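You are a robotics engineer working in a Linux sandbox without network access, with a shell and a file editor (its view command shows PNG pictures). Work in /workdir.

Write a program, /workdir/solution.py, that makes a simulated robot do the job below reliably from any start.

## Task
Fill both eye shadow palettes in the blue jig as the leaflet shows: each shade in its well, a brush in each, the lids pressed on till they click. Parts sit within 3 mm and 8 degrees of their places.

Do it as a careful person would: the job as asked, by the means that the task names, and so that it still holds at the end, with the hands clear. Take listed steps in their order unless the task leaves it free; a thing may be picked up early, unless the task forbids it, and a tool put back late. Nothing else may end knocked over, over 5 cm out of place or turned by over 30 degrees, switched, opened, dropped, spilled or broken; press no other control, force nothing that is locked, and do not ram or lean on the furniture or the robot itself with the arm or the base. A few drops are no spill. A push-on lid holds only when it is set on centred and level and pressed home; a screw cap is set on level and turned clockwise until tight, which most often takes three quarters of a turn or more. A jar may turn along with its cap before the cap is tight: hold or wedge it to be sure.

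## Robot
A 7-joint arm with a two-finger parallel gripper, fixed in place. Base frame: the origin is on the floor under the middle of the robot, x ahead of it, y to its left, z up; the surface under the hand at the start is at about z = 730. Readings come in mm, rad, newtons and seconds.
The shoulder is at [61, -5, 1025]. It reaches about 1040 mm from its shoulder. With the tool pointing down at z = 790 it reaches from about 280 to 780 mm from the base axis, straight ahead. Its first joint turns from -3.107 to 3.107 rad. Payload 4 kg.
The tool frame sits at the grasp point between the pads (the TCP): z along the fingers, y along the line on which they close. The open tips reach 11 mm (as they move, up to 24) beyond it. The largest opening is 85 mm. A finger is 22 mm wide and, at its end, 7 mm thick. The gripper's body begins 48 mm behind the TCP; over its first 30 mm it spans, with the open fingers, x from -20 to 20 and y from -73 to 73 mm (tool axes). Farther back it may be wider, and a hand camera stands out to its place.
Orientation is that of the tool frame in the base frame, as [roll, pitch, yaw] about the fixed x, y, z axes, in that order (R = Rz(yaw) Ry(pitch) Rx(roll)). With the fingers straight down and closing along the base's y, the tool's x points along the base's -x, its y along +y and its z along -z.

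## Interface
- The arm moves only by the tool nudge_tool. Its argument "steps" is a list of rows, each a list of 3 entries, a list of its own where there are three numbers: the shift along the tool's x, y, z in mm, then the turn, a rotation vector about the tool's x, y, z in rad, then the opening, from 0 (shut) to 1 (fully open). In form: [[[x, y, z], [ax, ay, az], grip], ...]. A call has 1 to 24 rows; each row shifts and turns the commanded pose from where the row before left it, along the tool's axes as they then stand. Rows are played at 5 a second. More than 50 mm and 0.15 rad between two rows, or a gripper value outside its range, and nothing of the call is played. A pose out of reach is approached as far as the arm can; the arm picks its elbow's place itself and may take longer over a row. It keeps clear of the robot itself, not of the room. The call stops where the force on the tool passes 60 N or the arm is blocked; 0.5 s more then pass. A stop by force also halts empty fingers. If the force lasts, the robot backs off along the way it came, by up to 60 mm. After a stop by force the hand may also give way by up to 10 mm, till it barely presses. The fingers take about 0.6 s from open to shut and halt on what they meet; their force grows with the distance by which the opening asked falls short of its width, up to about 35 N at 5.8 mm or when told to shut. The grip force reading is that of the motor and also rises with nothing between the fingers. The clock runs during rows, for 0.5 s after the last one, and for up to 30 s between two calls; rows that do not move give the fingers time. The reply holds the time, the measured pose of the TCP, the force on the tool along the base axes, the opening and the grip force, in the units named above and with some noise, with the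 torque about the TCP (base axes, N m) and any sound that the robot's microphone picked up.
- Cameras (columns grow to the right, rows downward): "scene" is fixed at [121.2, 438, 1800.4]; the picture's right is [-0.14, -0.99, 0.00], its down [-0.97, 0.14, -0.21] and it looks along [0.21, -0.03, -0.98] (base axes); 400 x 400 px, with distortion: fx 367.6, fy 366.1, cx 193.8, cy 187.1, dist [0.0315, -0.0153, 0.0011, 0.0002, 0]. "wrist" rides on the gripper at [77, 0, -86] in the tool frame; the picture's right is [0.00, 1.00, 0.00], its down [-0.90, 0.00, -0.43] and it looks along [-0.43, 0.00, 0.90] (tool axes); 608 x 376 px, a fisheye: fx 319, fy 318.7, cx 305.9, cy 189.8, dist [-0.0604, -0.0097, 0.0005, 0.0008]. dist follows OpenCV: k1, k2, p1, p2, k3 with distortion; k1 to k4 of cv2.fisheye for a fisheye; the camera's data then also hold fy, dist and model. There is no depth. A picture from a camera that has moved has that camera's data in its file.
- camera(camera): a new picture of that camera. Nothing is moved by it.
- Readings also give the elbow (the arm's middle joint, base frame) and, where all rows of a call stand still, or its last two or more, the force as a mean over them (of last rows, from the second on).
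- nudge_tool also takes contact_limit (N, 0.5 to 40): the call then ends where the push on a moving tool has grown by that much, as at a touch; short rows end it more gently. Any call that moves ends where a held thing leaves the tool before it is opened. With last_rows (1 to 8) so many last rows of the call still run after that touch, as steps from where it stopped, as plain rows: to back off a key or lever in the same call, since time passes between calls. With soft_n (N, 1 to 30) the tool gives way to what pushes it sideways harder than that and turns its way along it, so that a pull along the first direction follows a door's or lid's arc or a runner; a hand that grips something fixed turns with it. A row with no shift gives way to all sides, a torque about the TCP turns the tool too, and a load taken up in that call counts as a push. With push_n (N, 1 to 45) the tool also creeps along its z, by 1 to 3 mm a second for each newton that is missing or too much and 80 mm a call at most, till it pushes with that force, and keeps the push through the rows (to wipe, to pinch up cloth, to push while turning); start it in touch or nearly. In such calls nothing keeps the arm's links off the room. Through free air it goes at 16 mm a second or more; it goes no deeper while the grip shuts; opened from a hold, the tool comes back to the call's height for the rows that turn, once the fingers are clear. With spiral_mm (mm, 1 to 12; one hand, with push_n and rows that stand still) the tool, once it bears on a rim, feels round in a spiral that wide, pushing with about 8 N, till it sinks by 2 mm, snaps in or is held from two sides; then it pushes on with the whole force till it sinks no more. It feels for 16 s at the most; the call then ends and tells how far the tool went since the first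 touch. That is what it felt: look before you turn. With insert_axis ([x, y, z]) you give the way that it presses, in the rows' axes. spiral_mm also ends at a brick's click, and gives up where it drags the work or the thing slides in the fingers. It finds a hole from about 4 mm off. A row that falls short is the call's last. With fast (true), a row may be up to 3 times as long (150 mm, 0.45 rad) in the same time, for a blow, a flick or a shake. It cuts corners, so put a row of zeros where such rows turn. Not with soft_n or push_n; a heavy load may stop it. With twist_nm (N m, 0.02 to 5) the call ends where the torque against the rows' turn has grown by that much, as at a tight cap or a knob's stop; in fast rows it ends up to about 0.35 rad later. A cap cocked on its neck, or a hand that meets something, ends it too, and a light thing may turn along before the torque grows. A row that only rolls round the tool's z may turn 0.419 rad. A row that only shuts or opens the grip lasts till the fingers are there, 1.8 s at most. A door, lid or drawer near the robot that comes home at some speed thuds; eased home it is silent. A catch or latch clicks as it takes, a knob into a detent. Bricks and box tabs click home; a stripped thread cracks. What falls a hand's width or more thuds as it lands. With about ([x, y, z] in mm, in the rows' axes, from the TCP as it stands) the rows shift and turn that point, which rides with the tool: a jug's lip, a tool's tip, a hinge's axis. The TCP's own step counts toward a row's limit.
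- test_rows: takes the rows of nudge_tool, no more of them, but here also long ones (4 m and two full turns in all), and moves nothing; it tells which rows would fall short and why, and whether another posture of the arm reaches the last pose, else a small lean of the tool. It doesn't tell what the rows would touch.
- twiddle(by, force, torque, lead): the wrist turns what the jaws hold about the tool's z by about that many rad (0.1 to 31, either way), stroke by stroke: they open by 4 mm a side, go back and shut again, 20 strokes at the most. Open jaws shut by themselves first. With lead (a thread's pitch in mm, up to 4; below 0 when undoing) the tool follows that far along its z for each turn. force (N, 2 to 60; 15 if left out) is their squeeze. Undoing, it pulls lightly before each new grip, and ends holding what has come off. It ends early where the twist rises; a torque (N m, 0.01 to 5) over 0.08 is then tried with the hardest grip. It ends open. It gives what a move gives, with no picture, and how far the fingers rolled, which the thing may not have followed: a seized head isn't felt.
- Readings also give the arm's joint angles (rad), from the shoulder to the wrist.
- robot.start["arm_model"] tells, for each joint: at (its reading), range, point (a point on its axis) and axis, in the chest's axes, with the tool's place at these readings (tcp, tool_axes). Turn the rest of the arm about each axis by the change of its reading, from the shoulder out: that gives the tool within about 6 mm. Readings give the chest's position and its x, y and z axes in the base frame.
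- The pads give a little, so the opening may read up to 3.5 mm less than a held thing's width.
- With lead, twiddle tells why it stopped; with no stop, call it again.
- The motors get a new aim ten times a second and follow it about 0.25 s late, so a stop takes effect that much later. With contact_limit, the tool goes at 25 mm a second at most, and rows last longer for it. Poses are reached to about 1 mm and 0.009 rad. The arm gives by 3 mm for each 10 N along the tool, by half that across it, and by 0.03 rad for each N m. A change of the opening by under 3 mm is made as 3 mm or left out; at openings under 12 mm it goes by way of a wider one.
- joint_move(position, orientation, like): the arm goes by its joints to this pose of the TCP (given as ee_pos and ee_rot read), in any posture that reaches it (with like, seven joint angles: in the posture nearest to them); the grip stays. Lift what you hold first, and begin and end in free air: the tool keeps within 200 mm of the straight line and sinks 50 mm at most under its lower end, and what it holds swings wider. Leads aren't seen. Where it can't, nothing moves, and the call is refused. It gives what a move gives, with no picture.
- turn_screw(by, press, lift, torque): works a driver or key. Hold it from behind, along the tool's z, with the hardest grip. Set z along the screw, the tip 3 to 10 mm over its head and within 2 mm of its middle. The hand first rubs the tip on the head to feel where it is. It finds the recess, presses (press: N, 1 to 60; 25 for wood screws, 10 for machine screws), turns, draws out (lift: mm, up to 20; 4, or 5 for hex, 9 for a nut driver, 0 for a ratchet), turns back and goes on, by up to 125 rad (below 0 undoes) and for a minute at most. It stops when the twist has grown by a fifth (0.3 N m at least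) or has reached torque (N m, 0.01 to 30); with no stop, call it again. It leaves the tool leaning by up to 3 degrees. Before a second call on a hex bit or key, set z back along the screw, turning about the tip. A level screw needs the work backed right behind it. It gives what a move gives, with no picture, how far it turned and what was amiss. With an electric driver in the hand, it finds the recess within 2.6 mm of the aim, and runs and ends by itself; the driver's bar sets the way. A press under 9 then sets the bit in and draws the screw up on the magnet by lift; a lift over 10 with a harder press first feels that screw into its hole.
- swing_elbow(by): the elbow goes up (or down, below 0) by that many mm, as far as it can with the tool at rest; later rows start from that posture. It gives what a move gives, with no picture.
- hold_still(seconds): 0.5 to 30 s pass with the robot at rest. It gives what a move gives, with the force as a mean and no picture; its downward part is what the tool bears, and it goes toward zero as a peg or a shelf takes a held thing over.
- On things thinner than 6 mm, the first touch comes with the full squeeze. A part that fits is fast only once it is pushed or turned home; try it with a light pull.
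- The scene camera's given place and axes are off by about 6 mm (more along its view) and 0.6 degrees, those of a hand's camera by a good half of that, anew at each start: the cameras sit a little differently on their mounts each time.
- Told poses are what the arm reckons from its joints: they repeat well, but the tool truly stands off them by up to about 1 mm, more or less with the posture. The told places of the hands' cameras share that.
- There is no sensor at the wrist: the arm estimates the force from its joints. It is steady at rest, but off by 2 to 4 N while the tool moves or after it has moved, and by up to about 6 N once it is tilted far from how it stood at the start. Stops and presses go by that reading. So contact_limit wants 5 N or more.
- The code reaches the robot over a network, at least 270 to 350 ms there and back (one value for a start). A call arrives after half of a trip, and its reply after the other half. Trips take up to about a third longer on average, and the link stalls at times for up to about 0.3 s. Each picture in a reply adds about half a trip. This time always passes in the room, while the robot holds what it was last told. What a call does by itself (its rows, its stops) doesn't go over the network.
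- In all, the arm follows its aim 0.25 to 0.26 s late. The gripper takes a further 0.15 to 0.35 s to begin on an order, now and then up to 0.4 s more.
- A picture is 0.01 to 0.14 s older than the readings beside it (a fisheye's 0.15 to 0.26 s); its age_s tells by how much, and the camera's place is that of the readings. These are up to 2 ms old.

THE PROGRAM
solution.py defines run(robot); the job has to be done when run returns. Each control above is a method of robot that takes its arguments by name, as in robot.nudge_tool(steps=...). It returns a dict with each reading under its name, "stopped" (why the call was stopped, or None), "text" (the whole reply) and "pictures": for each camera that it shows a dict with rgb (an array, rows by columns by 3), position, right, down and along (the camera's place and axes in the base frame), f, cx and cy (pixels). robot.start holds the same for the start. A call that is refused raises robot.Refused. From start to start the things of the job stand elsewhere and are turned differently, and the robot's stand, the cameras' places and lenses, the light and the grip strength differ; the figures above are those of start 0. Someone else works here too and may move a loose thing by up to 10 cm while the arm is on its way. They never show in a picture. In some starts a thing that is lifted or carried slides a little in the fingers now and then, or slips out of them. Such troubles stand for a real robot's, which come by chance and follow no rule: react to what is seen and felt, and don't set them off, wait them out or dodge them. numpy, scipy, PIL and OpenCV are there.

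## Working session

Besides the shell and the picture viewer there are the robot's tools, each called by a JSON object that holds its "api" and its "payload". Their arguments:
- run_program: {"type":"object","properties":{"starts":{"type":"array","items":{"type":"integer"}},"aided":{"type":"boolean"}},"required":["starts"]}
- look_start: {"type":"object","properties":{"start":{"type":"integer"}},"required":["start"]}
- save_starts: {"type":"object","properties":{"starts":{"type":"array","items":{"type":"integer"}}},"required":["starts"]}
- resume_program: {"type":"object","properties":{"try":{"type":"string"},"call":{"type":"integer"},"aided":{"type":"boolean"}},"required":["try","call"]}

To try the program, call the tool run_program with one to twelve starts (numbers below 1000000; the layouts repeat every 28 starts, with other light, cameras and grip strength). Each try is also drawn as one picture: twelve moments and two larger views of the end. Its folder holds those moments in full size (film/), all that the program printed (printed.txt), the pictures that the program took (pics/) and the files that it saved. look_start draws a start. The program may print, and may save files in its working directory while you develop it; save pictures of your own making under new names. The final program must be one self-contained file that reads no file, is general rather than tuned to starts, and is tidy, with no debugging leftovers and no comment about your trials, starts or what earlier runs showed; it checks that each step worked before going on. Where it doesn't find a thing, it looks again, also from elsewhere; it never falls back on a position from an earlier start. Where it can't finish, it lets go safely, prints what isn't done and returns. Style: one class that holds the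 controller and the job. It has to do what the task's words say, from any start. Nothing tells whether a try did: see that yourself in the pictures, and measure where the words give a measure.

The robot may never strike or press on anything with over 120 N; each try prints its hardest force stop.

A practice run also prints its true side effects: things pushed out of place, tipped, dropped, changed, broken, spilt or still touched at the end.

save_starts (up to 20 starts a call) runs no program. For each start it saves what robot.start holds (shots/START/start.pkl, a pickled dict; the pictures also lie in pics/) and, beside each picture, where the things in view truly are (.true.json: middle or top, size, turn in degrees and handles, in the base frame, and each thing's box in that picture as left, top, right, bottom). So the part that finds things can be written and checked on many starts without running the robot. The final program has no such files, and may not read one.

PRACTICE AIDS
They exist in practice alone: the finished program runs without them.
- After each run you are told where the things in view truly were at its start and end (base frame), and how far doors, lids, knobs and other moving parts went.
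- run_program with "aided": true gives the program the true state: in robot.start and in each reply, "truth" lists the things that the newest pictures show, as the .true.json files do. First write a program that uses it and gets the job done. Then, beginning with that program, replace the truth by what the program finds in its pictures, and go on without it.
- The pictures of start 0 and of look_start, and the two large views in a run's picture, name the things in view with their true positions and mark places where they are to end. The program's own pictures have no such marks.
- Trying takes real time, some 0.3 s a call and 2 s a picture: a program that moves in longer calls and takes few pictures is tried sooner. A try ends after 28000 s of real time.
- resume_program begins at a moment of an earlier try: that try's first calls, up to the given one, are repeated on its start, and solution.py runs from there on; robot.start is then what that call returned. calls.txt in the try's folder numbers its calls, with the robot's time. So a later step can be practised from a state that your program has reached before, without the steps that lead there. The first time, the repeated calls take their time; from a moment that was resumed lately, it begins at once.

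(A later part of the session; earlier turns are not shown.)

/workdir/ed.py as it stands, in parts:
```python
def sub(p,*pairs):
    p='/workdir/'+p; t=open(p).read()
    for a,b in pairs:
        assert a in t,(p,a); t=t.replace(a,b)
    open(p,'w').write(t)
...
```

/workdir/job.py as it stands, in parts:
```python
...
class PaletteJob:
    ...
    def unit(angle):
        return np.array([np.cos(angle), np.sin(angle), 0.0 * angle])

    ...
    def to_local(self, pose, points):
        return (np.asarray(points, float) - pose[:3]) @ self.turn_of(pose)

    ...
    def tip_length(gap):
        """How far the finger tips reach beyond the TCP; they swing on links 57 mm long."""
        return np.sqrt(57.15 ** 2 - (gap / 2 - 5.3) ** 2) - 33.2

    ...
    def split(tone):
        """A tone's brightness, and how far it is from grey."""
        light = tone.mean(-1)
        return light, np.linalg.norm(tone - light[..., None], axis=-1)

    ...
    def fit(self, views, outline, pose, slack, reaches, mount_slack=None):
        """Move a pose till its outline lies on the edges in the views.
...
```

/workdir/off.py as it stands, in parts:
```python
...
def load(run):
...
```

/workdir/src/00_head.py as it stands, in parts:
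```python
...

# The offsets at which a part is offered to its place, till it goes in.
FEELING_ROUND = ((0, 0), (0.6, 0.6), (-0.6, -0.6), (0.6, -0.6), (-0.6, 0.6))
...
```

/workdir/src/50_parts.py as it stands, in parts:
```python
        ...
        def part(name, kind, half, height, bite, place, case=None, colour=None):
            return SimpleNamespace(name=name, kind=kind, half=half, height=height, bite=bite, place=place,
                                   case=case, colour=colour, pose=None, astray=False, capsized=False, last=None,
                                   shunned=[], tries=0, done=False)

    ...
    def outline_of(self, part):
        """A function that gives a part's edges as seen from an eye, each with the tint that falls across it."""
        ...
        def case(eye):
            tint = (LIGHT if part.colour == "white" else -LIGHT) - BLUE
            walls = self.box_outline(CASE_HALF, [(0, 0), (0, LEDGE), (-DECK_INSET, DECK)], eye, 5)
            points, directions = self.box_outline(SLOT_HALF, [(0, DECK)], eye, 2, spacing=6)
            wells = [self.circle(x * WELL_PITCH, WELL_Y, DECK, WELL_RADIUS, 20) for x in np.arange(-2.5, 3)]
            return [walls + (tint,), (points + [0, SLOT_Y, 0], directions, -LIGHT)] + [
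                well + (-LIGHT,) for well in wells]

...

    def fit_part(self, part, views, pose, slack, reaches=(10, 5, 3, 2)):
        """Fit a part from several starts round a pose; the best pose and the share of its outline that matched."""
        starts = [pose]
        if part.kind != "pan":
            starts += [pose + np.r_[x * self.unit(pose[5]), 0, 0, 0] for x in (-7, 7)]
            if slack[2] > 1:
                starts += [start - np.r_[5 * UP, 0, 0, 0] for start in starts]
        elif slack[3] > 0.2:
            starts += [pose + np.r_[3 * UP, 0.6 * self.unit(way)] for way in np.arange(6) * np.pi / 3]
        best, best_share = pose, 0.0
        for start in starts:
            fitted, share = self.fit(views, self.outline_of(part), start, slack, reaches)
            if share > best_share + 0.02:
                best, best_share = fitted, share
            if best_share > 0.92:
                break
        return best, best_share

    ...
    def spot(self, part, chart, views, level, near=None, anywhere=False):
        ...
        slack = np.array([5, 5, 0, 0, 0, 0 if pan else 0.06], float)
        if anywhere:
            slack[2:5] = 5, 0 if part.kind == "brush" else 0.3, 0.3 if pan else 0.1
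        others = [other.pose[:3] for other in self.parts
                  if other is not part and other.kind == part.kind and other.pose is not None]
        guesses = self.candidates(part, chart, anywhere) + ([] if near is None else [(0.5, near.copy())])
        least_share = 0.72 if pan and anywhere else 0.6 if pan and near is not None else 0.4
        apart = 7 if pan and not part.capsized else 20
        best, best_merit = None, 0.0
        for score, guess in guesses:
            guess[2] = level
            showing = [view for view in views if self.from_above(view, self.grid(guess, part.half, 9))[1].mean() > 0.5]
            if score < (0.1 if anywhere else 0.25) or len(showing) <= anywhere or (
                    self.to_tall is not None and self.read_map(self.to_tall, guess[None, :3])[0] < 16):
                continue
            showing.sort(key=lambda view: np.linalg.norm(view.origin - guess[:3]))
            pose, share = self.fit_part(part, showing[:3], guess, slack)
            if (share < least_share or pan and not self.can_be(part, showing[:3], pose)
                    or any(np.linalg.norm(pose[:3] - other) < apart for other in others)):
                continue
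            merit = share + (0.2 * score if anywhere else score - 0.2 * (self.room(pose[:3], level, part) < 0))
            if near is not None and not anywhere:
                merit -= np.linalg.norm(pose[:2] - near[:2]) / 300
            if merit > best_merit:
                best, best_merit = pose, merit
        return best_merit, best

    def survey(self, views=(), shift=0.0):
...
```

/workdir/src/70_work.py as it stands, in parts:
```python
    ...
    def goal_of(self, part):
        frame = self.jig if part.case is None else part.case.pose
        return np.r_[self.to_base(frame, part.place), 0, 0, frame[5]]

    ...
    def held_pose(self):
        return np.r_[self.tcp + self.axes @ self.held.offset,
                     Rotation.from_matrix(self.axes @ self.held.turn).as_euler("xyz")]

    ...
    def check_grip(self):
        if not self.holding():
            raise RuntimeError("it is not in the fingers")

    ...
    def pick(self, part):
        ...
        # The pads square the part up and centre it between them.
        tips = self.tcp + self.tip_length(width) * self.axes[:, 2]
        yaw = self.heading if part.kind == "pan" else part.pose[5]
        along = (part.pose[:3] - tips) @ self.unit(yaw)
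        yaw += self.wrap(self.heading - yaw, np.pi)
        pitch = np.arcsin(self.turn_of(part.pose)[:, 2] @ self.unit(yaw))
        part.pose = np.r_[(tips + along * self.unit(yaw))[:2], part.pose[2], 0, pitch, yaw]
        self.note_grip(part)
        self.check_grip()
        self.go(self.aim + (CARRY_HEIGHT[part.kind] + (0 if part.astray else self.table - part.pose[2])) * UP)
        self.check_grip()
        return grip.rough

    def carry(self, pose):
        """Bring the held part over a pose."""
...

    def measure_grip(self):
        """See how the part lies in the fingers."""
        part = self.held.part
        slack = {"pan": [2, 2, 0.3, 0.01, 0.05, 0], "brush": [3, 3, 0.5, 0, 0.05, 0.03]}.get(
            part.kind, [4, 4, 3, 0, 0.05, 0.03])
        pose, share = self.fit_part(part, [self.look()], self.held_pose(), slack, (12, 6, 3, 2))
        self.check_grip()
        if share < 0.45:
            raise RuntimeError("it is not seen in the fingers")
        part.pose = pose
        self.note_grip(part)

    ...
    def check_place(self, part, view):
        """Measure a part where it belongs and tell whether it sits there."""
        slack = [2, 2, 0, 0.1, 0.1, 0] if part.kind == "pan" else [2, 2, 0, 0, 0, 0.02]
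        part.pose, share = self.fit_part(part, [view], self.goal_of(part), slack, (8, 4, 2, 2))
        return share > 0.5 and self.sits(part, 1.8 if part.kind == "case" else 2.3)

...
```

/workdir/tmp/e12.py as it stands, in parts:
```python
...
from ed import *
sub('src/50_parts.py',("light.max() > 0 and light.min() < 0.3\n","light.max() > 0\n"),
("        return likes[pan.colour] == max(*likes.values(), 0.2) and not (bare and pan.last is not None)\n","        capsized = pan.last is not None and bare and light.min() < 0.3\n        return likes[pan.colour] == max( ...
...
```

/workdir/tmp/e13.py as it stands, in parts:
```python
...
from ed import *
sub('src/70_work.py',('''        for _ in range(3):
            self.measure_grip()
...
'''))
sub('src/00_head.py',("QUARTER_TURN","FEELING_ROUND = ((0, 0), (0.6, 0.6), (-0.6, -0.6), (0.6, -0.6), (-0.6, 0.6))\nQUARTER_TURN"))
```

View /workdir/tmp/a.png

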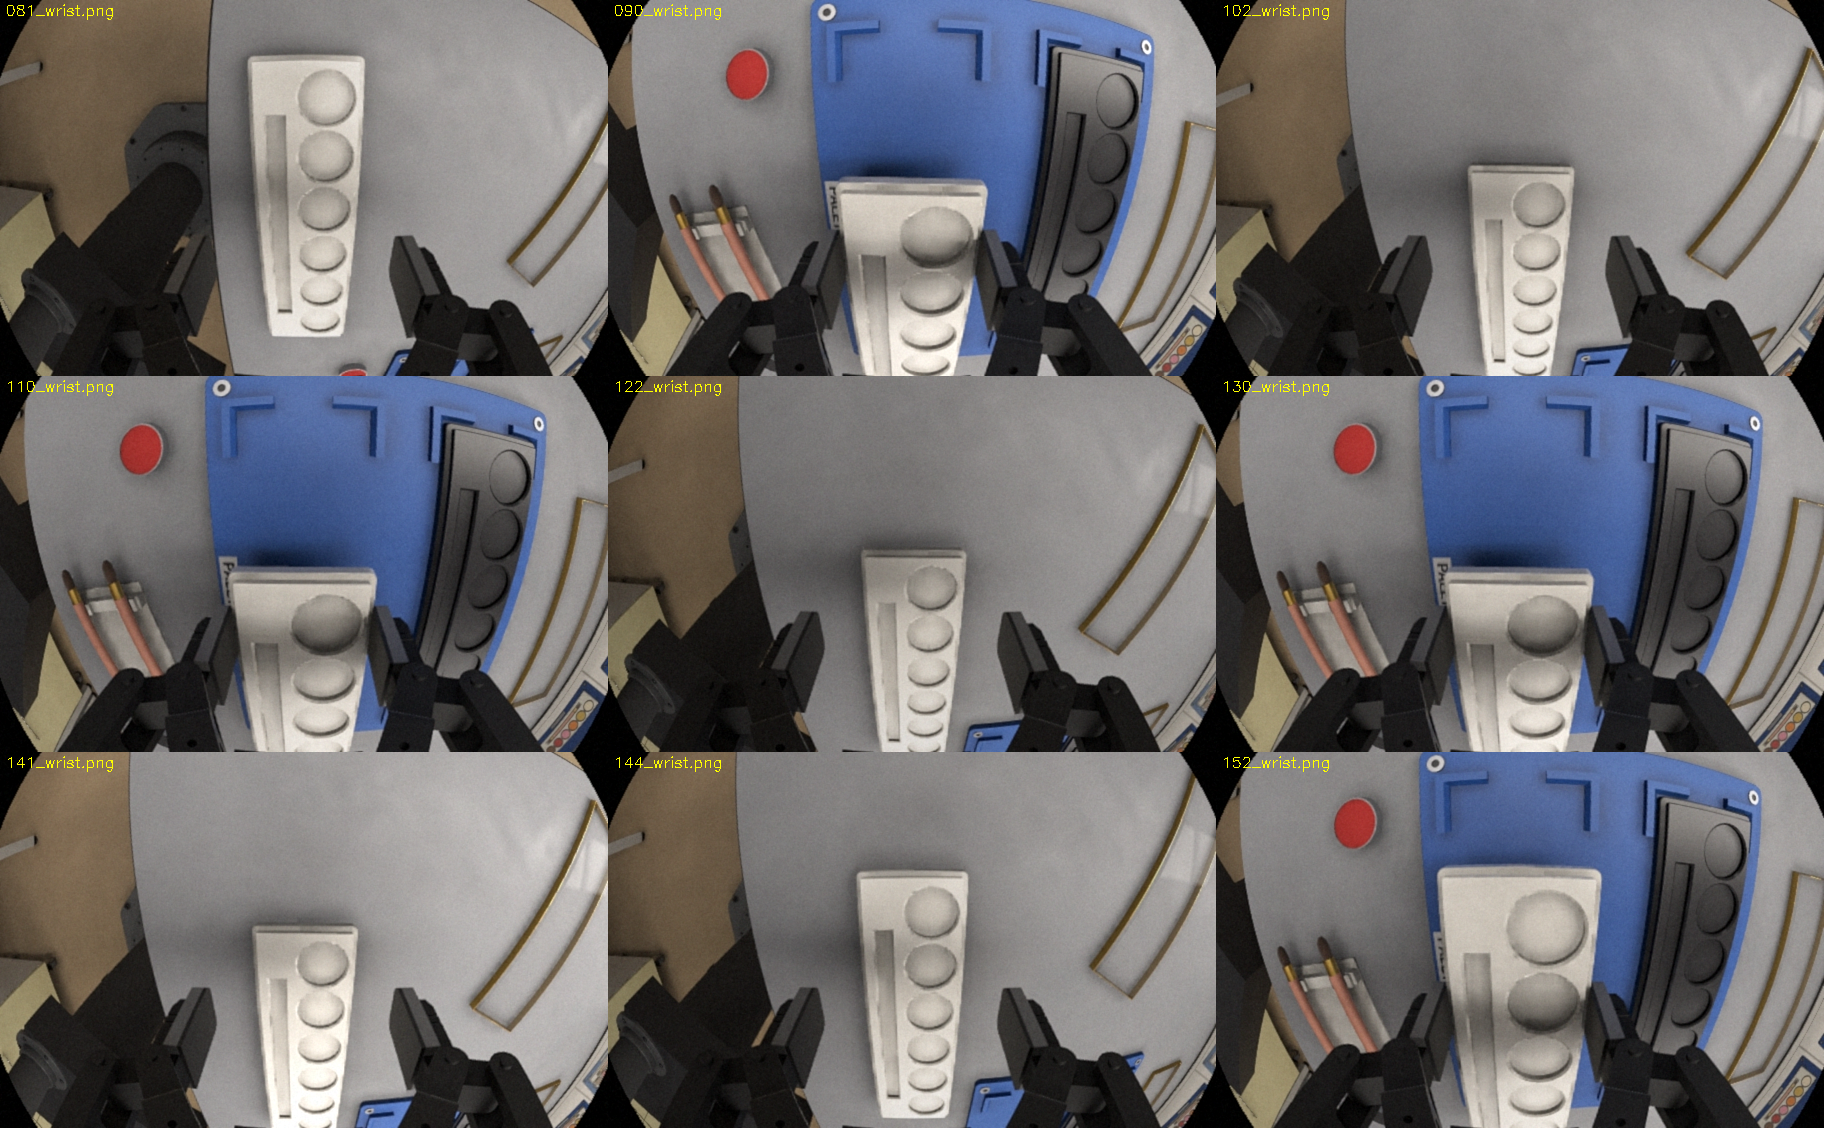

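```bash
cd /workdir && python3 - <<'E'
from ed import *
sub('src/00_head.py',
("""# The offsets at which""","""# A long part's sides match anywhere along it, and so do wells a pitch apart: its ends are sought this far off.
END_SEARCH = 90.0

# The offsets at which"""))
sub('src/50_parts.py',
("""    def fit_part(self, part, views, pose, slack, reaches=(10, 5, 3, 2)):
        \"\"\"Fit a part from several starts round a pose; the best pose and the share of its outline that matched.\"\"\"
        starts = [pose]
        if part.kind != "pan":
            starts += [pose + np.r_[x * self.unit(pose[5]), 0, 0, 0] for x in (-7, 7)]
""","""    def fit_part(self, part, views, pose, slack, reaches=(10, 5, 3, 2), play=7.5):
        \"\"\"Fit a part from several guesses round a pose; a long one may be off along its length by the play.

        Returns the best pose and the share of its outline that matched.
        \"\"\"
        starts = [pose]
        if part.kind != "pan":
            starts += [pose + np.r_[side * x * self.unit(pose[5]), 0, 0, 0]
                       for x in np.arange(7.5, play + 1, 7.5) for side in (-1, 1)]
"""),
("""        best, best_merit = None, 0.0
        for score, guess in guesses:
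""","""        best, best_merit, best_views = None, 0.0, []
        for score, guess in guesses:
"""),
("""                best, best_merit = pose, merit
        return best_merit, best
""","""                best, best_merit, best_views = pose, merit, showing[:3]
        if best is not None and not pan:
            best = self.fit_part(part, best_views, best, slack, play=END_SEARCH)[0]
        return best_merit, best
"""))
sub('src/70_work.py',
("""        self.check_grip()
        return grip.rough
""","""        self.check_grip()
        if grip.rough or part.kind == "pan":
            return grip.rough
        self.measure_grip(END_SEARCH)
        return abs(self.to_local(part.pose, self.tcp + self.tip_length(width) * self.axes[:, 2])[0]) > 25
"""),
("""    def measure_grip(self):
""","""    def measure_grip(self, play=7.5):
"""),
("""self.held_pose(), slack, (12, 6, 3, 2))""","""self.held_pose(), slack, (12, 6, 3, 2), play)"""),
("""        part.pose, share = self.fit_part(part, [view], self.goal_of(part), slack, (8, 4, 2, 2))
""","""        play = 7.5 if part.kind == "lid" else END_SEARCH
        part.pose, share = self.fit_part(part, [view], self.goal_of(part), slack, (8, 4, 2, 2), play)
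"""))
E
./build.sh; cat > tmp/t20.py <<'E'
import sys; sys.path.insert(0,'/workdir')
from off import *
import collections
stat=collections.defaultdict(list)
for r in sys.argv[1:]:
    s,V=load(r); P={p.name:p for p in s.parts}
    for v in V:
        if not v.part or P[v.part].kind=='pan': continue
        p=P[v.part]; t=v.tag.split('<')
        if t[0]=='approach': pose=v.poses[p.name]; slack=[5,5,0,0,0,.06]; re=(10,5,3,2)
        elif t[0]=='bring' and p.kind!='lid':
            if p.case is not None: p.case.pose=v.poses[p.case.name]
            pose=s.goal_of(p); slack=[2,2,0,0,0,.02]; re=(8,4,2,2)
        elif t[0]=='measure_grip' and p.kind!='lid': pose=v.held; slack={"brush":[3,3,.5,0,.05,.03]}.get(p.kind,[4,4,3,0,.05,.03]); re=(12,6,3,2)
        else: continue
        if pose is None: continue
        base,sh=s.fit_part(p,[v],pose,slack,re); out=[]
        for d in (0,-60,30,-22,71):
            t0=time.time(); q,h=s.fit_part(p,[v],base+np.r_[d*s.unit(base[5]),0,0,0],slack,re,90); dt=time.time()-t0
            out.append(float(np.linalg.norm((q-base)[:2])))
        alias=max(s.fit(([v]),s.outline_of(p),base+np.r_[d*s.unit(base[5]),0,0,0],slack,re)[1] for d in (-30,30))
        stat[p.kind,p.colour,t[0]].append(out+[sh,sh-alias,dt])
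        if max(out)>2.5: print(r,v.index,p.name,t[0],'share %.2f'%sh,np.round(out,1))
for k,a in stat.items():
    a=np.array(a); print(k,len(a),'maxerr',a[:,:5].max(0).round(1),'share min %.2f'%a[:,5].min(),'margin min %.2f'%a[:,6].min(),'t %.1f'%a[:,7].max())
E
(python3 tmp/t20.py 023_start40 023_start57 023_start58 023_start67 023_start71 023_start73 > tmp/o1.txt 2>&1 &
python3 tmp/t20.py 024_start84 024_start87 024_start88 024_start94 024_start97 024_start100 > tmp/o2.txt 2>&1; wait); cat tmp/o1.txt tmp/o2.txt
```

```text
023_start57 15 white case approach share 0.11 [ 37.  151.3  27.3  90.  161.9]
023_start57 16 white case approach share 0.60 [28.7 28.9 28.7 28.8  1.2]
('case', 'black', 'approach') 7 maxerr [0.  0.1 0.  0.2 0. ] share min 0.78 margin min 0.13 t 0.4
('case', 'black', 'measure_grip') 6 maxerr [0. 0. 0. 0. 0.] share min 0.79 margin min 0.07 t 0.9
('case', 'black', 'bring') 6 maxerr [0. 0. 0. 0. 0.] share min 0.75 margin min 0.06 t 0.3
('case', 'white', 'approach') 8 maxerr [ 37.  151.3  28.7  90.  161.9] share min 0.11 margin min -0.15 t 0.3
('case', 'white', 'measure_grip') 6 maxerr [0.6 0.6 0.6 0.  0.6] share min 0.76 margin min 0.09 t 0.9
('case', 'white', 'bring') 6 maxerr [0.7 0.3 0.7 0.4 0. ] share min 0.78 margin min 0.12 t 0.4
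('brush', None, 'approach') 12 maxerr [0.  0.1 0.1 0.  0.1] share min 0.89 margin min 0.28 t 0.1
('brush', None, 'measure_grip') 12 maxerr [0.1 0.1 0.1 0.1 0.1] share min 0.83 margin min 0.38 t 0.1
('brush', None, 'bring') 12 maxerr [0.  0.1 0.3 0.1 0.1] share min 0.92 margin min 0.36 t 0.1
('lid', None, 'approach') 15 maxerr [0. 0. 0. 0. 0.] share min 0.79 margin min 0.06 t 0.3
024_start87 16 white case measure_grip share 0.77 [ 0.   0.   0.  90.5  0. ]
024_start88 67 lid of the white case approach share 0.84 [ 0.   0.  22.5  0.  33.5]
024_start94 15 white case approach share 0.11 [70.8 27.7 70.8 70.9 70.9]
024_start94 16 white case approach share 0.53 [29.8 29.8 29.8 29.8 29.8]
024_start94 72 lid of the black case approach share 0.90 [0.  0.  3.9 0.  4. ]
024_start97 72 lid of the black case approach share 0.88 [0.  4.  0.  3.9 0. ]
('case', 'black', 'approach') 7 maxerr [0.  0.  0.  0.1 0. ] share min 0.82 margin min 0.12 t 0.4
('case', 'black', 'measure_grip') 6 maxerr [0. 0. 0. 0. 0.] share min 0.83 margin min 0.09 t 0.8
('case', 'black', 'bring') 6 maxerr [0. 0. 0. 0. 0.] share min 0.75 margin min 0.05 t 0.4
('case', 'white', 'approach') 8 maxerr [70.8 29.8 70.8 70.9 70.9] share min 0.11 margin min -0.16 t 0.4
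('case', 'white', 'measure_grip') 6 maxerr [ 0.4  0.4  0.4 90.5  0.7] share min 0.75 margin min 0.10 t 0.7
('case', 'white', 'bring') 6 maxerr [0.1 0.1 0.1 0.2 0. ] share min 0.68 margin min 0.13 t 0.3
('brush', None, 'approach') 12 maxerr [0.  0.1 0.1 0.1 0.1] share min 0.90 margin min 0.31 t 0.1
('brush', None, 'measure_grip') 12 maxerr [0.1 0.1 0.1 0.1 0.1] share min 0.82 margin min 0.23 t 0.1
('brush', None, 'bring') 12 maxerr [0.  0.1 0.2 0.2 0.1] share min 0.93 margin min 0.38 t 0.1
('lid', None, 'approach') 14 maxerr [ 0.   4.  22.5  3.9 33.5] share min 0.84 margin min 0.03 t 0.3
```

```bash
cd /workdir && ls && ls src tmp | head -80 && wc -l solution.py src/* && cat build.sh
```

```text
__pycache__
build.sh
dev.py
devtail.py
dr.py
ed.py
exp1.py
exp2.py
exp3.py
exp4.py
exp5.py
exp6.py
exp7.py
exp8.py
exp9.py
geo.py
job.py
off.py
pics
runs
shots
solution.py
src
st.py
start0
tmp
tr.sh
src:
00_head.py
10_geometry.py
20_arm.py
30_camera.py
40_jig.py
50_parts.py
60_plan.py
70_work.py

tmp:
a.png
all.png
b.png
cal1.py
cal2.py
cal8.pkl
cut.py
e1.py
e10.py
e11.py
e12.py
e13.py
e2.py
e3.py
e4.py
e5.py
e6.py
e7.py
e8.py
e9.py
ends.py
final_v1.py
l1.py
l2.py
m1.py
m2.py
m3.py
o1
o1.txt
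o2
o2.txt
s0.png
show.py
src_before_tidy
src_v1
t1.py
t10.py
t11.py
t12.py
t13.py
t14.py
t15.py
t16.py
t17.py
t18.py
t19.py
t2.py
t20.py
t21.py
t22.py
t23.py
t24.py
t25.py
t26.py
t27.py
t28.py
t3.py
t4.py
t5.py
t6.py
t7.py
t8.py
t9.py
  1314 solution.py
    99 src/00_head.py
    53 src/10_geometry.py
   101 src/20_arm.py
   241 src/30_camera.py
    69 src/40_jig.py
   291 src/50_parts.py
   129 src/60_plan.py
   331 src/70_work.py
  2628 total
#!/bin/bash
# build.sh [experiment.py]
cd /workdir; cat src/*.py > job.py
if [ -n "$1" ]; then cat job.py devtail.py $1 > solution.py; else cp job.py solution.py; fi
python3 -c "import ast;ast.parse(open('solution.py').read())"
```

```bash
cd /workdir && sed -n 1,420p solution.py
```

```text
"""Fill two eye shadow palettes in the blue jig and press their lids on.

Lengths are in mm and angles in rad, in the base frame. A thing's pose is [x, y, z, roll, pitch, yaw]
of the middle of its underside, with its own x along its length. The hand's heading is the way that
its camera looks; the fingers close across it.
"""
from types import SimpleNamespace

import cv2
import numpy as np
from scipy import ndimage
from scipy.spatial.transform import Rotation

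UP = np.array([0.0, 0.0, 1.0])
HALF_TURN = np.array([0.0, 0.0, 0.0, 0.0, 0.0, np.pi])

# The robot; for keeping clear, its hand is a set of balls (x, y, z, radius) in the tool's frame.
FULL_GAP = 85.0
CAMERA_AT = np.array([77.0, 0.0, -86.0])
WRIST_BACK = 310.0
ARM_SPAN = 712.0
TABLE_GUESS = 730.0
FINGER_HALF, FINGER_THICK = 11.0, 8.0
HAND_BALLS = np.array([(0, 0, 15, 20), (0, 45, -45, 25), (0, -45, -45, 25), (0, 0, -120, 42), (0, 0, -220, 50),
                       (80, 0, -100, 35)], float)

# The jig; its x runs to the right and its y away from the label.
JIG_HALF = (115.0, 87.0)
JIG_THICK = 6.0
SCREW_AT = (108.0, 80.0)
SCREW_RADIUS = 3.8
NEST_Y = 45.0
BRACKET_X, BRACKET_HALF, BRACKET_HEIGHT = 88.0, (14.0, 34.0), 12.0

# A case; the wells lie toward its +y and the brush slot toward its -y.
CASE_HALF = (96.0, 28.0)
LEDGE, DECK, DECK_INSET = 6.0, 10.0, 2.6
WELL_PITCH, WELL_Y, WELL_RADIUS, WELL_FLOOR = 30.0, 9.3, 14.4, 6.0
SLOT_HALF, SLOT_Y, SLOT_FLOOR = (67.0, 5.6), -15.1, 6.5

# The other parts.
PAN_RADIUS, PAN_HEIGHT, POWDER_RADIUS = 13.0, 8.0, 12.0
BRUSH_HALF, HANDLE_END, FERRULE_END, BRUSH_REST = (64.5, 3.8), 41.6, 51.5, 9.2
LID_HEIGHT, SKIRT_HEIGHT = 11.0, 8.3

# How the parts are handled: heights of their undersides, and how far each sinks into its place.
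CARRY_HEIGHT = {"case": 34.0, "pan": 28.0, "brush": 30.0, "lid": 34.0}
LEAD_IN = {"case": 5.0, "pan": 4.0, "lid": 4.0}
MOST_LEAN, MOST_TRIES = 0.8, 10

# A long part's sides match anywhere along it, and so do wells a pitch apart: its ends are sought this far off.
END_SEARCH = 90.0

# The offsets at which a part is offered to its place, till it goes in.
FEELING_ROUND = ((0, 0), (0.6, 0.6), (-0.6, -0.6), (0.6, -0.6), (-0.6, 0.6))

# The hand's lean before and after it gives a pan a quarter turn.
QUARTER_TURN = (0.4, -1.15)

# What the leaflet shows: each case's nest and its shades from left to right.
LEAFLET = {
    "black": (NEST_Y, ("grey", "green", "teal", "blue", "purple", "black")),
    "white": (-NEST_Y, ("cream", "gold", "orange", "pink", "red", "brown")),
}

# Red, green and blue as multiples of the table's.
SHADES = {
    "grey": (0.79, 0.81, 0.84), "green": (0.51, 1.0, 0.5), "teal": (0.36, 1.1, 1.09),
    "blue": (0.39, 0.61, 1.2), "purple": (0.83, 0.5, 1.09), "black": (0.39, 0.38, 0.38),
    "cream": (1.6, 1.56, 1.36), "gold": (1.41, 1.14, 0.5), "orange": (1.53, 0.85, 0.35),
    "pink": (1.6, 1.0, 1.16), "red": (1.22, 0.38, 0.35), "brown": (0.7, 0.49, 0.36),
}
HANDLE_COLOUR = (1.3, 0.95, 0.82)

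# Weights of red, green and blue that bring a kind of edge out.
BLUE = np.array([-1.0, 0.0, 1.0])
LIGHT = np.array([0.45, 0.9, 0.15])
GOLD = np.array([0.7, 0.3, -1.0])
SALMON = np.array([1.4, -0.8, -0.6])


class PaletteJob:
    """Drives the arm, reads the pictures and does the job."""

    def __init__(self, robot):
        self.robot = robot
        self.clicked = False
        self.note(robot.start)
        self.aim = self.tcp.copy()
        self.aim_axes = self.axes.copy()
        self.gap = min(self.opening, FULL_GAP)
        self.shoulder = np.add(robot.start["chest position"], robot.start["arm_model"]["point"][1])
        self.shoulder[:2] = robot.start["arm_model"]["point"][0][:2]
        self.heading = self.lean = 0.0
        self.table = TABLE_GUESS
        self.mount = np.zeros(6)
        self.jig = self.rest = self.to_tall = self.to_edge = self.held = None
        self.parts = self.list_parts()

    # ------------------------------------------------------------------ geometry

    @staticmethod
    def unit(angle):
        return np.array([np.cos(angle), np.sin(angle), 0.0 * angle])

    @staticmethod
    def wrap(angle, period=2 * np.pi):
        return (angle + period / 2) % period - period / 2

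    @staticmethod
    def turn_of(pose):
        return Rotation.from_euler("xyz", pose[3:6]).as_matrix()

    def to_base(self, pose, points):
        return np.asarray(points, float) @ self.turn_of(pose).T + pose[:3]

    def to_local(self, pose, points):
        return (np.asarray(points, float) - pose[:3]) @ self.turn_of(pose)

    @staticmethod
    def hand_axes(heading, lean):
        """The tool's axes; with lean above 0 the fingers point forward along the heading."""
        return Rotation.from_euler("ZY", np.stack([heading, np.pi - lean], -1)).as_matrix()

    def heading_and_lean(self, axes, near):
        heading = near + self.wrap(np.arctan2(-axes[0, 1], axes[1, 1]) - near)
        return heading, np.arcsin(axes[:, 2] @ self.unit(heading))

    @staticmethod
    def tip_length(gap):
        """How far the finger tips reach beyond the TCP; they swing on links 57 mm long."""
        return np.sqrt(57.15 ** 2 - (gap / 2 - 5.3) ** 2) - 33.2

    def bearing(self, point):
        return np.arctan2(point[..., 1] - self.shoulder[1], point[..., 0] - self.shoulder[0])

    def unwind(self, heading, point):
        """The value of a heading that lies within the last joint's range at this point."""
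        middle = self.bearing(point) - np.pi
        return middle + self.wrap(heading - middle)

    def stretch(self, point, heading, lean):
        """The distance from the shoulder to the wrist for this pose of the hand."""
        return np.linalg.norm(point - WRIST_BACK * self.hand_axes(heading, lean)[..., 2] - self.shoulder, axis=-1)

    def within_reach(self, point, heading, lean=0.0):
        """The point, drawn toward the robot as far as the arm needs."""
        point = np.array(point, float)
        while self.stretch(point, heading, lean) > ARM_SPAN and np.hypot(*point[:2]) > 300:
            point -= 5 * self.unit(self.bearing(point))
        return point

    # ------------------------------------------------------------------ the arm

    def note(self, reply):
        self.reply = reply
        self.tcp = np.array(reply["ee_pos"], float)
        self.axes = Rotation.from_euler("xyz", reply["ee_rot"]).as_matrix()
        self.opening = reply["opening"]
        self.clicked |= any("heard" in line and ("snap" in line or "click" in line)
                            for line in reply.get("text", "").splitlines())

    def move(self, point, heading=None, lean=None, step=45.0, rest=0, **limits):
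        """Go straight to a pose. Returns why the arm stopped short, or None."""
        heading = self.heading if heading is None else heading
        lean = self.lean if lean is None else lean
        start = np.r_[self.aim, self.heading, self.lean]
        way = np.r_[point, heading, lean] - start
        count = int(np.ceil(max(1, np.linalg.norm(way[:3]) / step, np.linalg.norm(way[3:]) / 0.13)))
        askew = Rotation.from_matrix(self.aim_axes.T @ self.hand_axes(self.heading, self.lean)).magnitude() > 0.015
        poses = [start + way * min(i / count, 1) for i in range(0 if askew else 1, count + rest + 1)]
        for first in range(0, len(poses), 24):
            rows = []
            for pose in poses[first:first + 24]:
                axes = self.hand_axes(*pose[3:])
                turn = Rotation.from_matrix(self.aim_axes.T @ axes).as_rotvec()
                rows.append([((pose[:3] - self.aim) @ self.aim_axes).tolist(), turn.tolist(), self.gap / FULL_GAP])
                self.aim, self.aim_axes, (self.heading, self.lean) = pose[:3], axes, pose[3:]
            try:
                self.note(self.robot.nudge_tool(steps=rows, **limits))
            except self.robot.Refused as refusal:
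                self.come_to_rest()
                self.adopt_pose(turned=True)
                return f"refused: {refusal}"
            if self.reply["stopped"] or np.linalg.norm(self.tcp - self.aim) > 8:
                self.adopt_pose(turned=bool(np.abs(way[3:]).max() > 0.02))
                return self.reply["stopped"] or "the arm fell short"
        return None

    def adopt_pose(self, turned):
        """After a stop the next rows begin where the tool stands."""
        self.aim = self.tcp.copy()
        if turned:
            self.aim_axes = self.axes.copy()
            self.heading, self.lean = self.heading_and_lean(self.axes, self.heading)

    def go(self, point, heading=None, lean=None, rest=0):
        """A move through free air, which has to arrive."""
        why = self.move(point, heading, lean, rest=rest)
        if why:
            raise RuntimeError(f"a move was stopped ({why})")

    def take_posture(self, bearing):
        """Bring the arm by its joints into its plain posture: elbow up, hand high and pointing down."""
        point = self.shoulder + 450 * self.unit(bearing)
        heading = bearing - 0.6
        turn = Rotation.from_matrix(self.hand_axes(heading, 0.0)).as_euler("xyz")
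        try:
            self.robot.joint_move(position=point.tolist(), orientation=turn.tolist(),
                                  like=[float(bearing), 0.3, 0.0, 1.55, 0.0, 1.28, np.pi - 0.6])
        except self.robot.Refused:
            heading = self.bearing(self.tcp) + self.reply["joint angles"][6] - np.pi
        self.heading = heading
        self.come_to_rest()
        self.adopt_pose(turned=True)

    def come_to_rest(self):
        self.note(self.robot.hold_still(seconds=0.5))

    def trim(self, gain):
        """Shift the pose that the arm is taken to aim at toward the one it reads, so the next move makes up for it."""
        self.aim = self.aim + gain * (self.tcp - self.aim)
        turn = Rotation.from_matrix(self.aim_axes.T @ self.axes).as_rotvec()
        self.aim_axes = self.aim_axes @ Rotation.from_rotvec(gain * turn).as_matrix()

    def settle(self, point, heading, lean):
        """Go to a pose; make up for what the arm misses by till it reads the pose closely."""
        for _ in range(3):
            self.go(point, heading, lean, rest=3)
            turn = Rotation.from_matrix(self.aim_axes.T @ self.axes).magnitude()
            if np.linalg.norm((point - self.tcp)[:2]) < 0.35 and turn < 0.004:
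                return
            self.trim(0.8)

    def rise_to(self, height):
        """Go straight up till the TCP is at least this far above the table."""
        if self.aim[2] < self.table + height - 1:
            self.go(np.r_[self.aim[:2], self.table + height])

    def lean_about(self, pivot, lean):
        """Lean the hand over, turning it about a point."""
        offset = (pivot - self.aim) @ self.aim_axes
        for angle in np.linspace(self.lean, lean, 5)[1:]:
            self.go(pivot - self.hand_axes(self.heading, angle) @ offset, lean=angle)

    def set_gap(self, gap):
        self.gap = float(np.clip(gap, 0, FULL_GAP))
        self.move(self.aim)

    def feel_down(self, point, limit=6.0, step=0.8):
        """Sink slowly toward a point till something is felt; tells whether it was."""
        return self.move(point, step=step, contact_limit=limit) is not None


    # ------------------------------------------------------------------ pictures

    def look(self):
        """A picture of the wrist camera, placed by the tool's pose."""
        self.come_to_rest()
        view = self.view_of(self.robot.camera(camera="wrist")["pictures"]["wrist"])
        view.tcp, view.tool, view.opening = self.tcp, self.axes, self.opening
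        self.place_camera(view, self.mount)
        self.mask_hand(view)
        return view

    @staticmethod
    def view_of(picture):
        rgb = np.asarray(picture["rgb"], np.float32)
        axes = np.array([picture["right"], picture["down"], picture["along"]], float)
        return SimpleNamespace(
            rgb=rgb, seen=np.ones(rgb.shape[:2], np.uint8), origin=np.array(picture["position"], float),
            axes=axes, told_axes=axes, fisheye=picture.get("model") == "fisheye",
            focal=np.array([picture["f"], picture.get("fy", picture["f"])]),
            centre=np.array([picture["cx"], picture["cy"]]), dist=np.r_[picture.get("dist", []), np.zeros(5)])

    @staticmethod
    def place_camera(view, mount):
        """Apply the camera's shift (tool axes) and turn (its own axes) on its mount."""
        view.origin = view.tcp + view.tool @ (CAMERA_AT + mount[:3])
        view.axes = Rotation.from_rotvec(mount[3:]).as_matrix() @ view.told_axes

    def mask_hand(self, view):
        """Mark the gripper and the dark corners of the picture as not seen."""
        half, tip = view.opening / 2, self.tip_length(view.opening)
        pad = 11.5, [(half, tip), (half + 7, tip), (half + 16, tip - 32), (half, tip - 38)]
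        links = 20, [(half, tip - 40), (half + 32, tip - 46), (72, -64), (half / 2, -64)]
        body = 24, [(0, -50), (45, -50), (45, -64), (0, -64)]
        for side in (-1, 1):
            for width, shape in (pad, links, body):
                corners = np.array([(x, side * y, z) for x in (-width, width) for y, z in shape])
                pixels = self.project(view, view.tcp + corners @ view.tool.T)
                cv2.fillConvexPoly(view.seen, cv2.convexHull(pixels.round().astype(np.int32)), 0)
        rows, columns = np.indices(view.seen.shape)
        view.seen[np.hypot(columns - view.centre[0], rows - view.centre[1]) > 0.96 * view.focal[0]] = 0
        view.seen = cv2.erode(view.seen, np.ones((3, 3), np.uint8), borderValue=0)

    @staticmethod
    def project(view, points):
        x, y, z = np.moveaxis((points - view.origin) @ view.axes.T, -1, 0)
        k = view.dist
        if view.fisheye:
            off = np.hypot(x, y) + 1e-9
            angle = np.minimum(np.arctan2(off, z), 1.5)
            scale = angle * np.polyval([k[3], k[2], k[1], k[0], 1], angle ** 2) / off
            flat = x * scale, y * scale
        else:
            x, y = np.clip([x / z, y / z], -1.2, 1.2)
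            r2 = x * x + y * y
            scale = np.polyval([k[4], k[1], k[0], 1], r2)
            flat = (x * scale + 2 * k[2] * x * y + k[3] * (r2 + 2 * x * x),
                    y * scale + 2 * k[3] * x * y + k[2] * (r2 + 2 * y * y))
        return np.stack(flat, -1) * view.focal + view.centre

    @staticmethod
    def sample(view, pixels):
        """The colours at a grid of pixels, and which of them are seen."""
        pixels = pixels.astype(np.float32)
        return (cv2.remap(view.rgb, pixels, None, cv2.INTER_CUBIC),
                cv2.remap(view.seen, pixels, None, cv2.INTER_NEAREST) > 0)

    def grid(self, pose, half, cell):
        """Points on a level sheet round a pose: columns run along its x, rows along its y."""
        x, y = np.meshgrid(*[np.arange(-(h // cell), h // cell + 1) * cell for h in half])
        return self.to_base(pose, np.stack([x, y, 0 * x], -1))

    def from_above(self, view, points):
        return self.sample(view, self.project(view, points))

    def best_places(self, inside, outside, points, half, rim=0.0, count=1):
        """Where a shape matches two maps best, over all turns: a list of (score, pose).

        The shape is a box, its rim alone, or a disc if its halves are equal. It is to cover the map inside and
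        to be surrounded by the map outside; a full match scores 1.
        """
        along = points[0, 1] - points[0, 0]
        cell, base_yaw = np.linalg.norm(along), np.arctan2(along[1], along[0])
        disc = half[0] == half[1]
        span = np.arange(-((np.hypot(*half) + 14) // cell), (np.hypot(*half) + 14) // cell + 1) * cell
        x, y = np.meshgrid(span, span)
        best, turns = np.full(inside.shape, -np.inf, np.float32), np.zeros(inside.shape)
        for turn in np.linspace(0, np.pi, 1 if disc else 72, endpoint=False):
            out = np.hypot(x, y) - half[0] if disc else np.maximum(
                np.abs(x * np.cos(turn) + y * np.sin(turn)) - half[0],
                np.abs(y * np.cos(turn) - x * np.sin(turn)) - half[1])
            zones = (np.abs(out) < rim, np.abs(np.abs(out) - rim - 7) < 3) if rim else (out < 0, np.abs(out - 7) < 4)
            score = -1 + sum(cv2.filter2D(chart.astype(np.float32), -1, zone / zone.sum(),
                                          borderType=cv2.BORDER_CONSTANT)
                             for chart, zone in zip((inside, outside), zones))
            turns[score > best] = turn
            best = np.maximum(best, score)
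        found = []
        for _ in range(count):
            at = np.unravel_index(best.argmax(), best.shape)
            pose = np.r_[points[at], 0, 0, base_yaw + turns[at]]
            found.append((float(best[at]), pose))
            best[(np.abs(self.to_local(pose, points)[..., :2]) < np.add(half, 8)).all(-1)] = -np.inf
        return found

    @staticmethod
    def split(tone):
        """A tone's brightness, and how far it is from grey."""
        light = tone.mean(-1)
        return light, np.linalg.norm(tone - light[..., None], axis=-1)

    def tones(self, view, points):
        """The log of a view's colours at a grid, as multiples of the bare table's nearby; and what is seen."""
        rgb, seen = self.from_above(view, points)
        tone = np.log(np.maximum(rgb, 0) + 4)
        light, hue = self.split(tone)
        pale = seen & (hue < 0.14) & (light > 4.0)
        if pale.sum() < 50:
            return tone, np.zeros_like(seen)
        tone -= np.median(tone[pale], 0)
        cell = np.linalg.norm(points[0, 1] - points[0, 0])
        for blur, tolerance in ((60, 0.3), (25, 0.15)):
            light, hue = self.split(tone)
            bare = (seen & (np.abs(light) < tolerance) & (hue < 0.06))[..., None].astype(np.float32)
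            sums = cv2.GaussianBlur(np.dstack([tone * bare, bare]), (0, 0), blur / cell)
            tone -= sums[..., :3] / (sums[..., 3:] + 0.03)
        return tone, seen

    def chart(self, views, centre, half, cell):
        """The views, merged into one map of tones from above; odd marks what none of them takes for table."""
        points = self.grid(np.r_[centre[:2], centre[2] + 8, 0, 0, self.jig[5]], half, cell)
        tones, seen = (np.array(part) for part in zip(*[self.tones(view, points) for view in views]))
        weights = seen * np.array([(1e5 / np.sum((points - view.origin) ** 2, -1)) ** 3 for view in views])
        tone = (tones * weights[..., None]).sum(0) / (weights.sum(0)[..., None] + 1e-9)
        marks = ndimage.gaussian_filter(np.minimum(np.abs(tones).max(-1), 0.25) * seen, (0, 4 / cell, 4 / cell))
        odd = ((marks > 0.07) & seen).sum(0) > 0.75 * seen.sum(0)
        return SimpleNamespace(points=points, tone=tone, seen=seen.any(0), odd=odd)

    def likeness(self, tone, colour, light_spread=0.2, hue_spread=0.13, shadow=0.0):
        """How much tones look like a colour, which may lie in a shadow that deep; from 0 to 1."""
        light, hue = self.split(tone - np.log(colour))
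        light = light - np.clip(light, -shadow, 0)
        return np.exp(-0.5 * ((light / light_spread) ** 2 + (hue / hue_spread) ** 2))

    # ------------------------------------------------------------------ fitting outlines

    @staticmethod
    def circle(x, y, z, radius, count):
        """Edge points and their directions; the inside is on the left, seen from above."""
        angles = np.linspace(0, 2 * np.pi, count, endpoint=False)
        out = np.stack([np.cos(angles), np.sin(angles), 0 * angles], -1)
        return np.array([x, y, z]) + radius * out, np.cross(UP, out)

    def box_outline(self, half, profile, eye, margin, spacing=3.0):
        """The silhouette of a box's four walls from the eye. profile lists corners as (outward, height)."""
        profile = np.asarray(profile, float)
        points, directions = [], []
        for side in range(4):
            out, along = self.unit(side * np.pi / 2), self.unit((side + 1) * np.pi / 2)
            reach, length = half[side % 2] + profile[:, 0], half[1 - side % 2] - margin
            slant = (reach - eye @ out) / (eye[2] - profile[:, 1])
            pick = slant.argmax()
            steps = np.linspace(-length, length, int(2 * length / spacing) + 1)[:, None]
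            points.append(reach[pick] * out + profile[pick, 1] * UP + steps * along)
            directions.append(np.ones_like(steps) * along)
        return np.vstack(points), np.vstack(directions)
```

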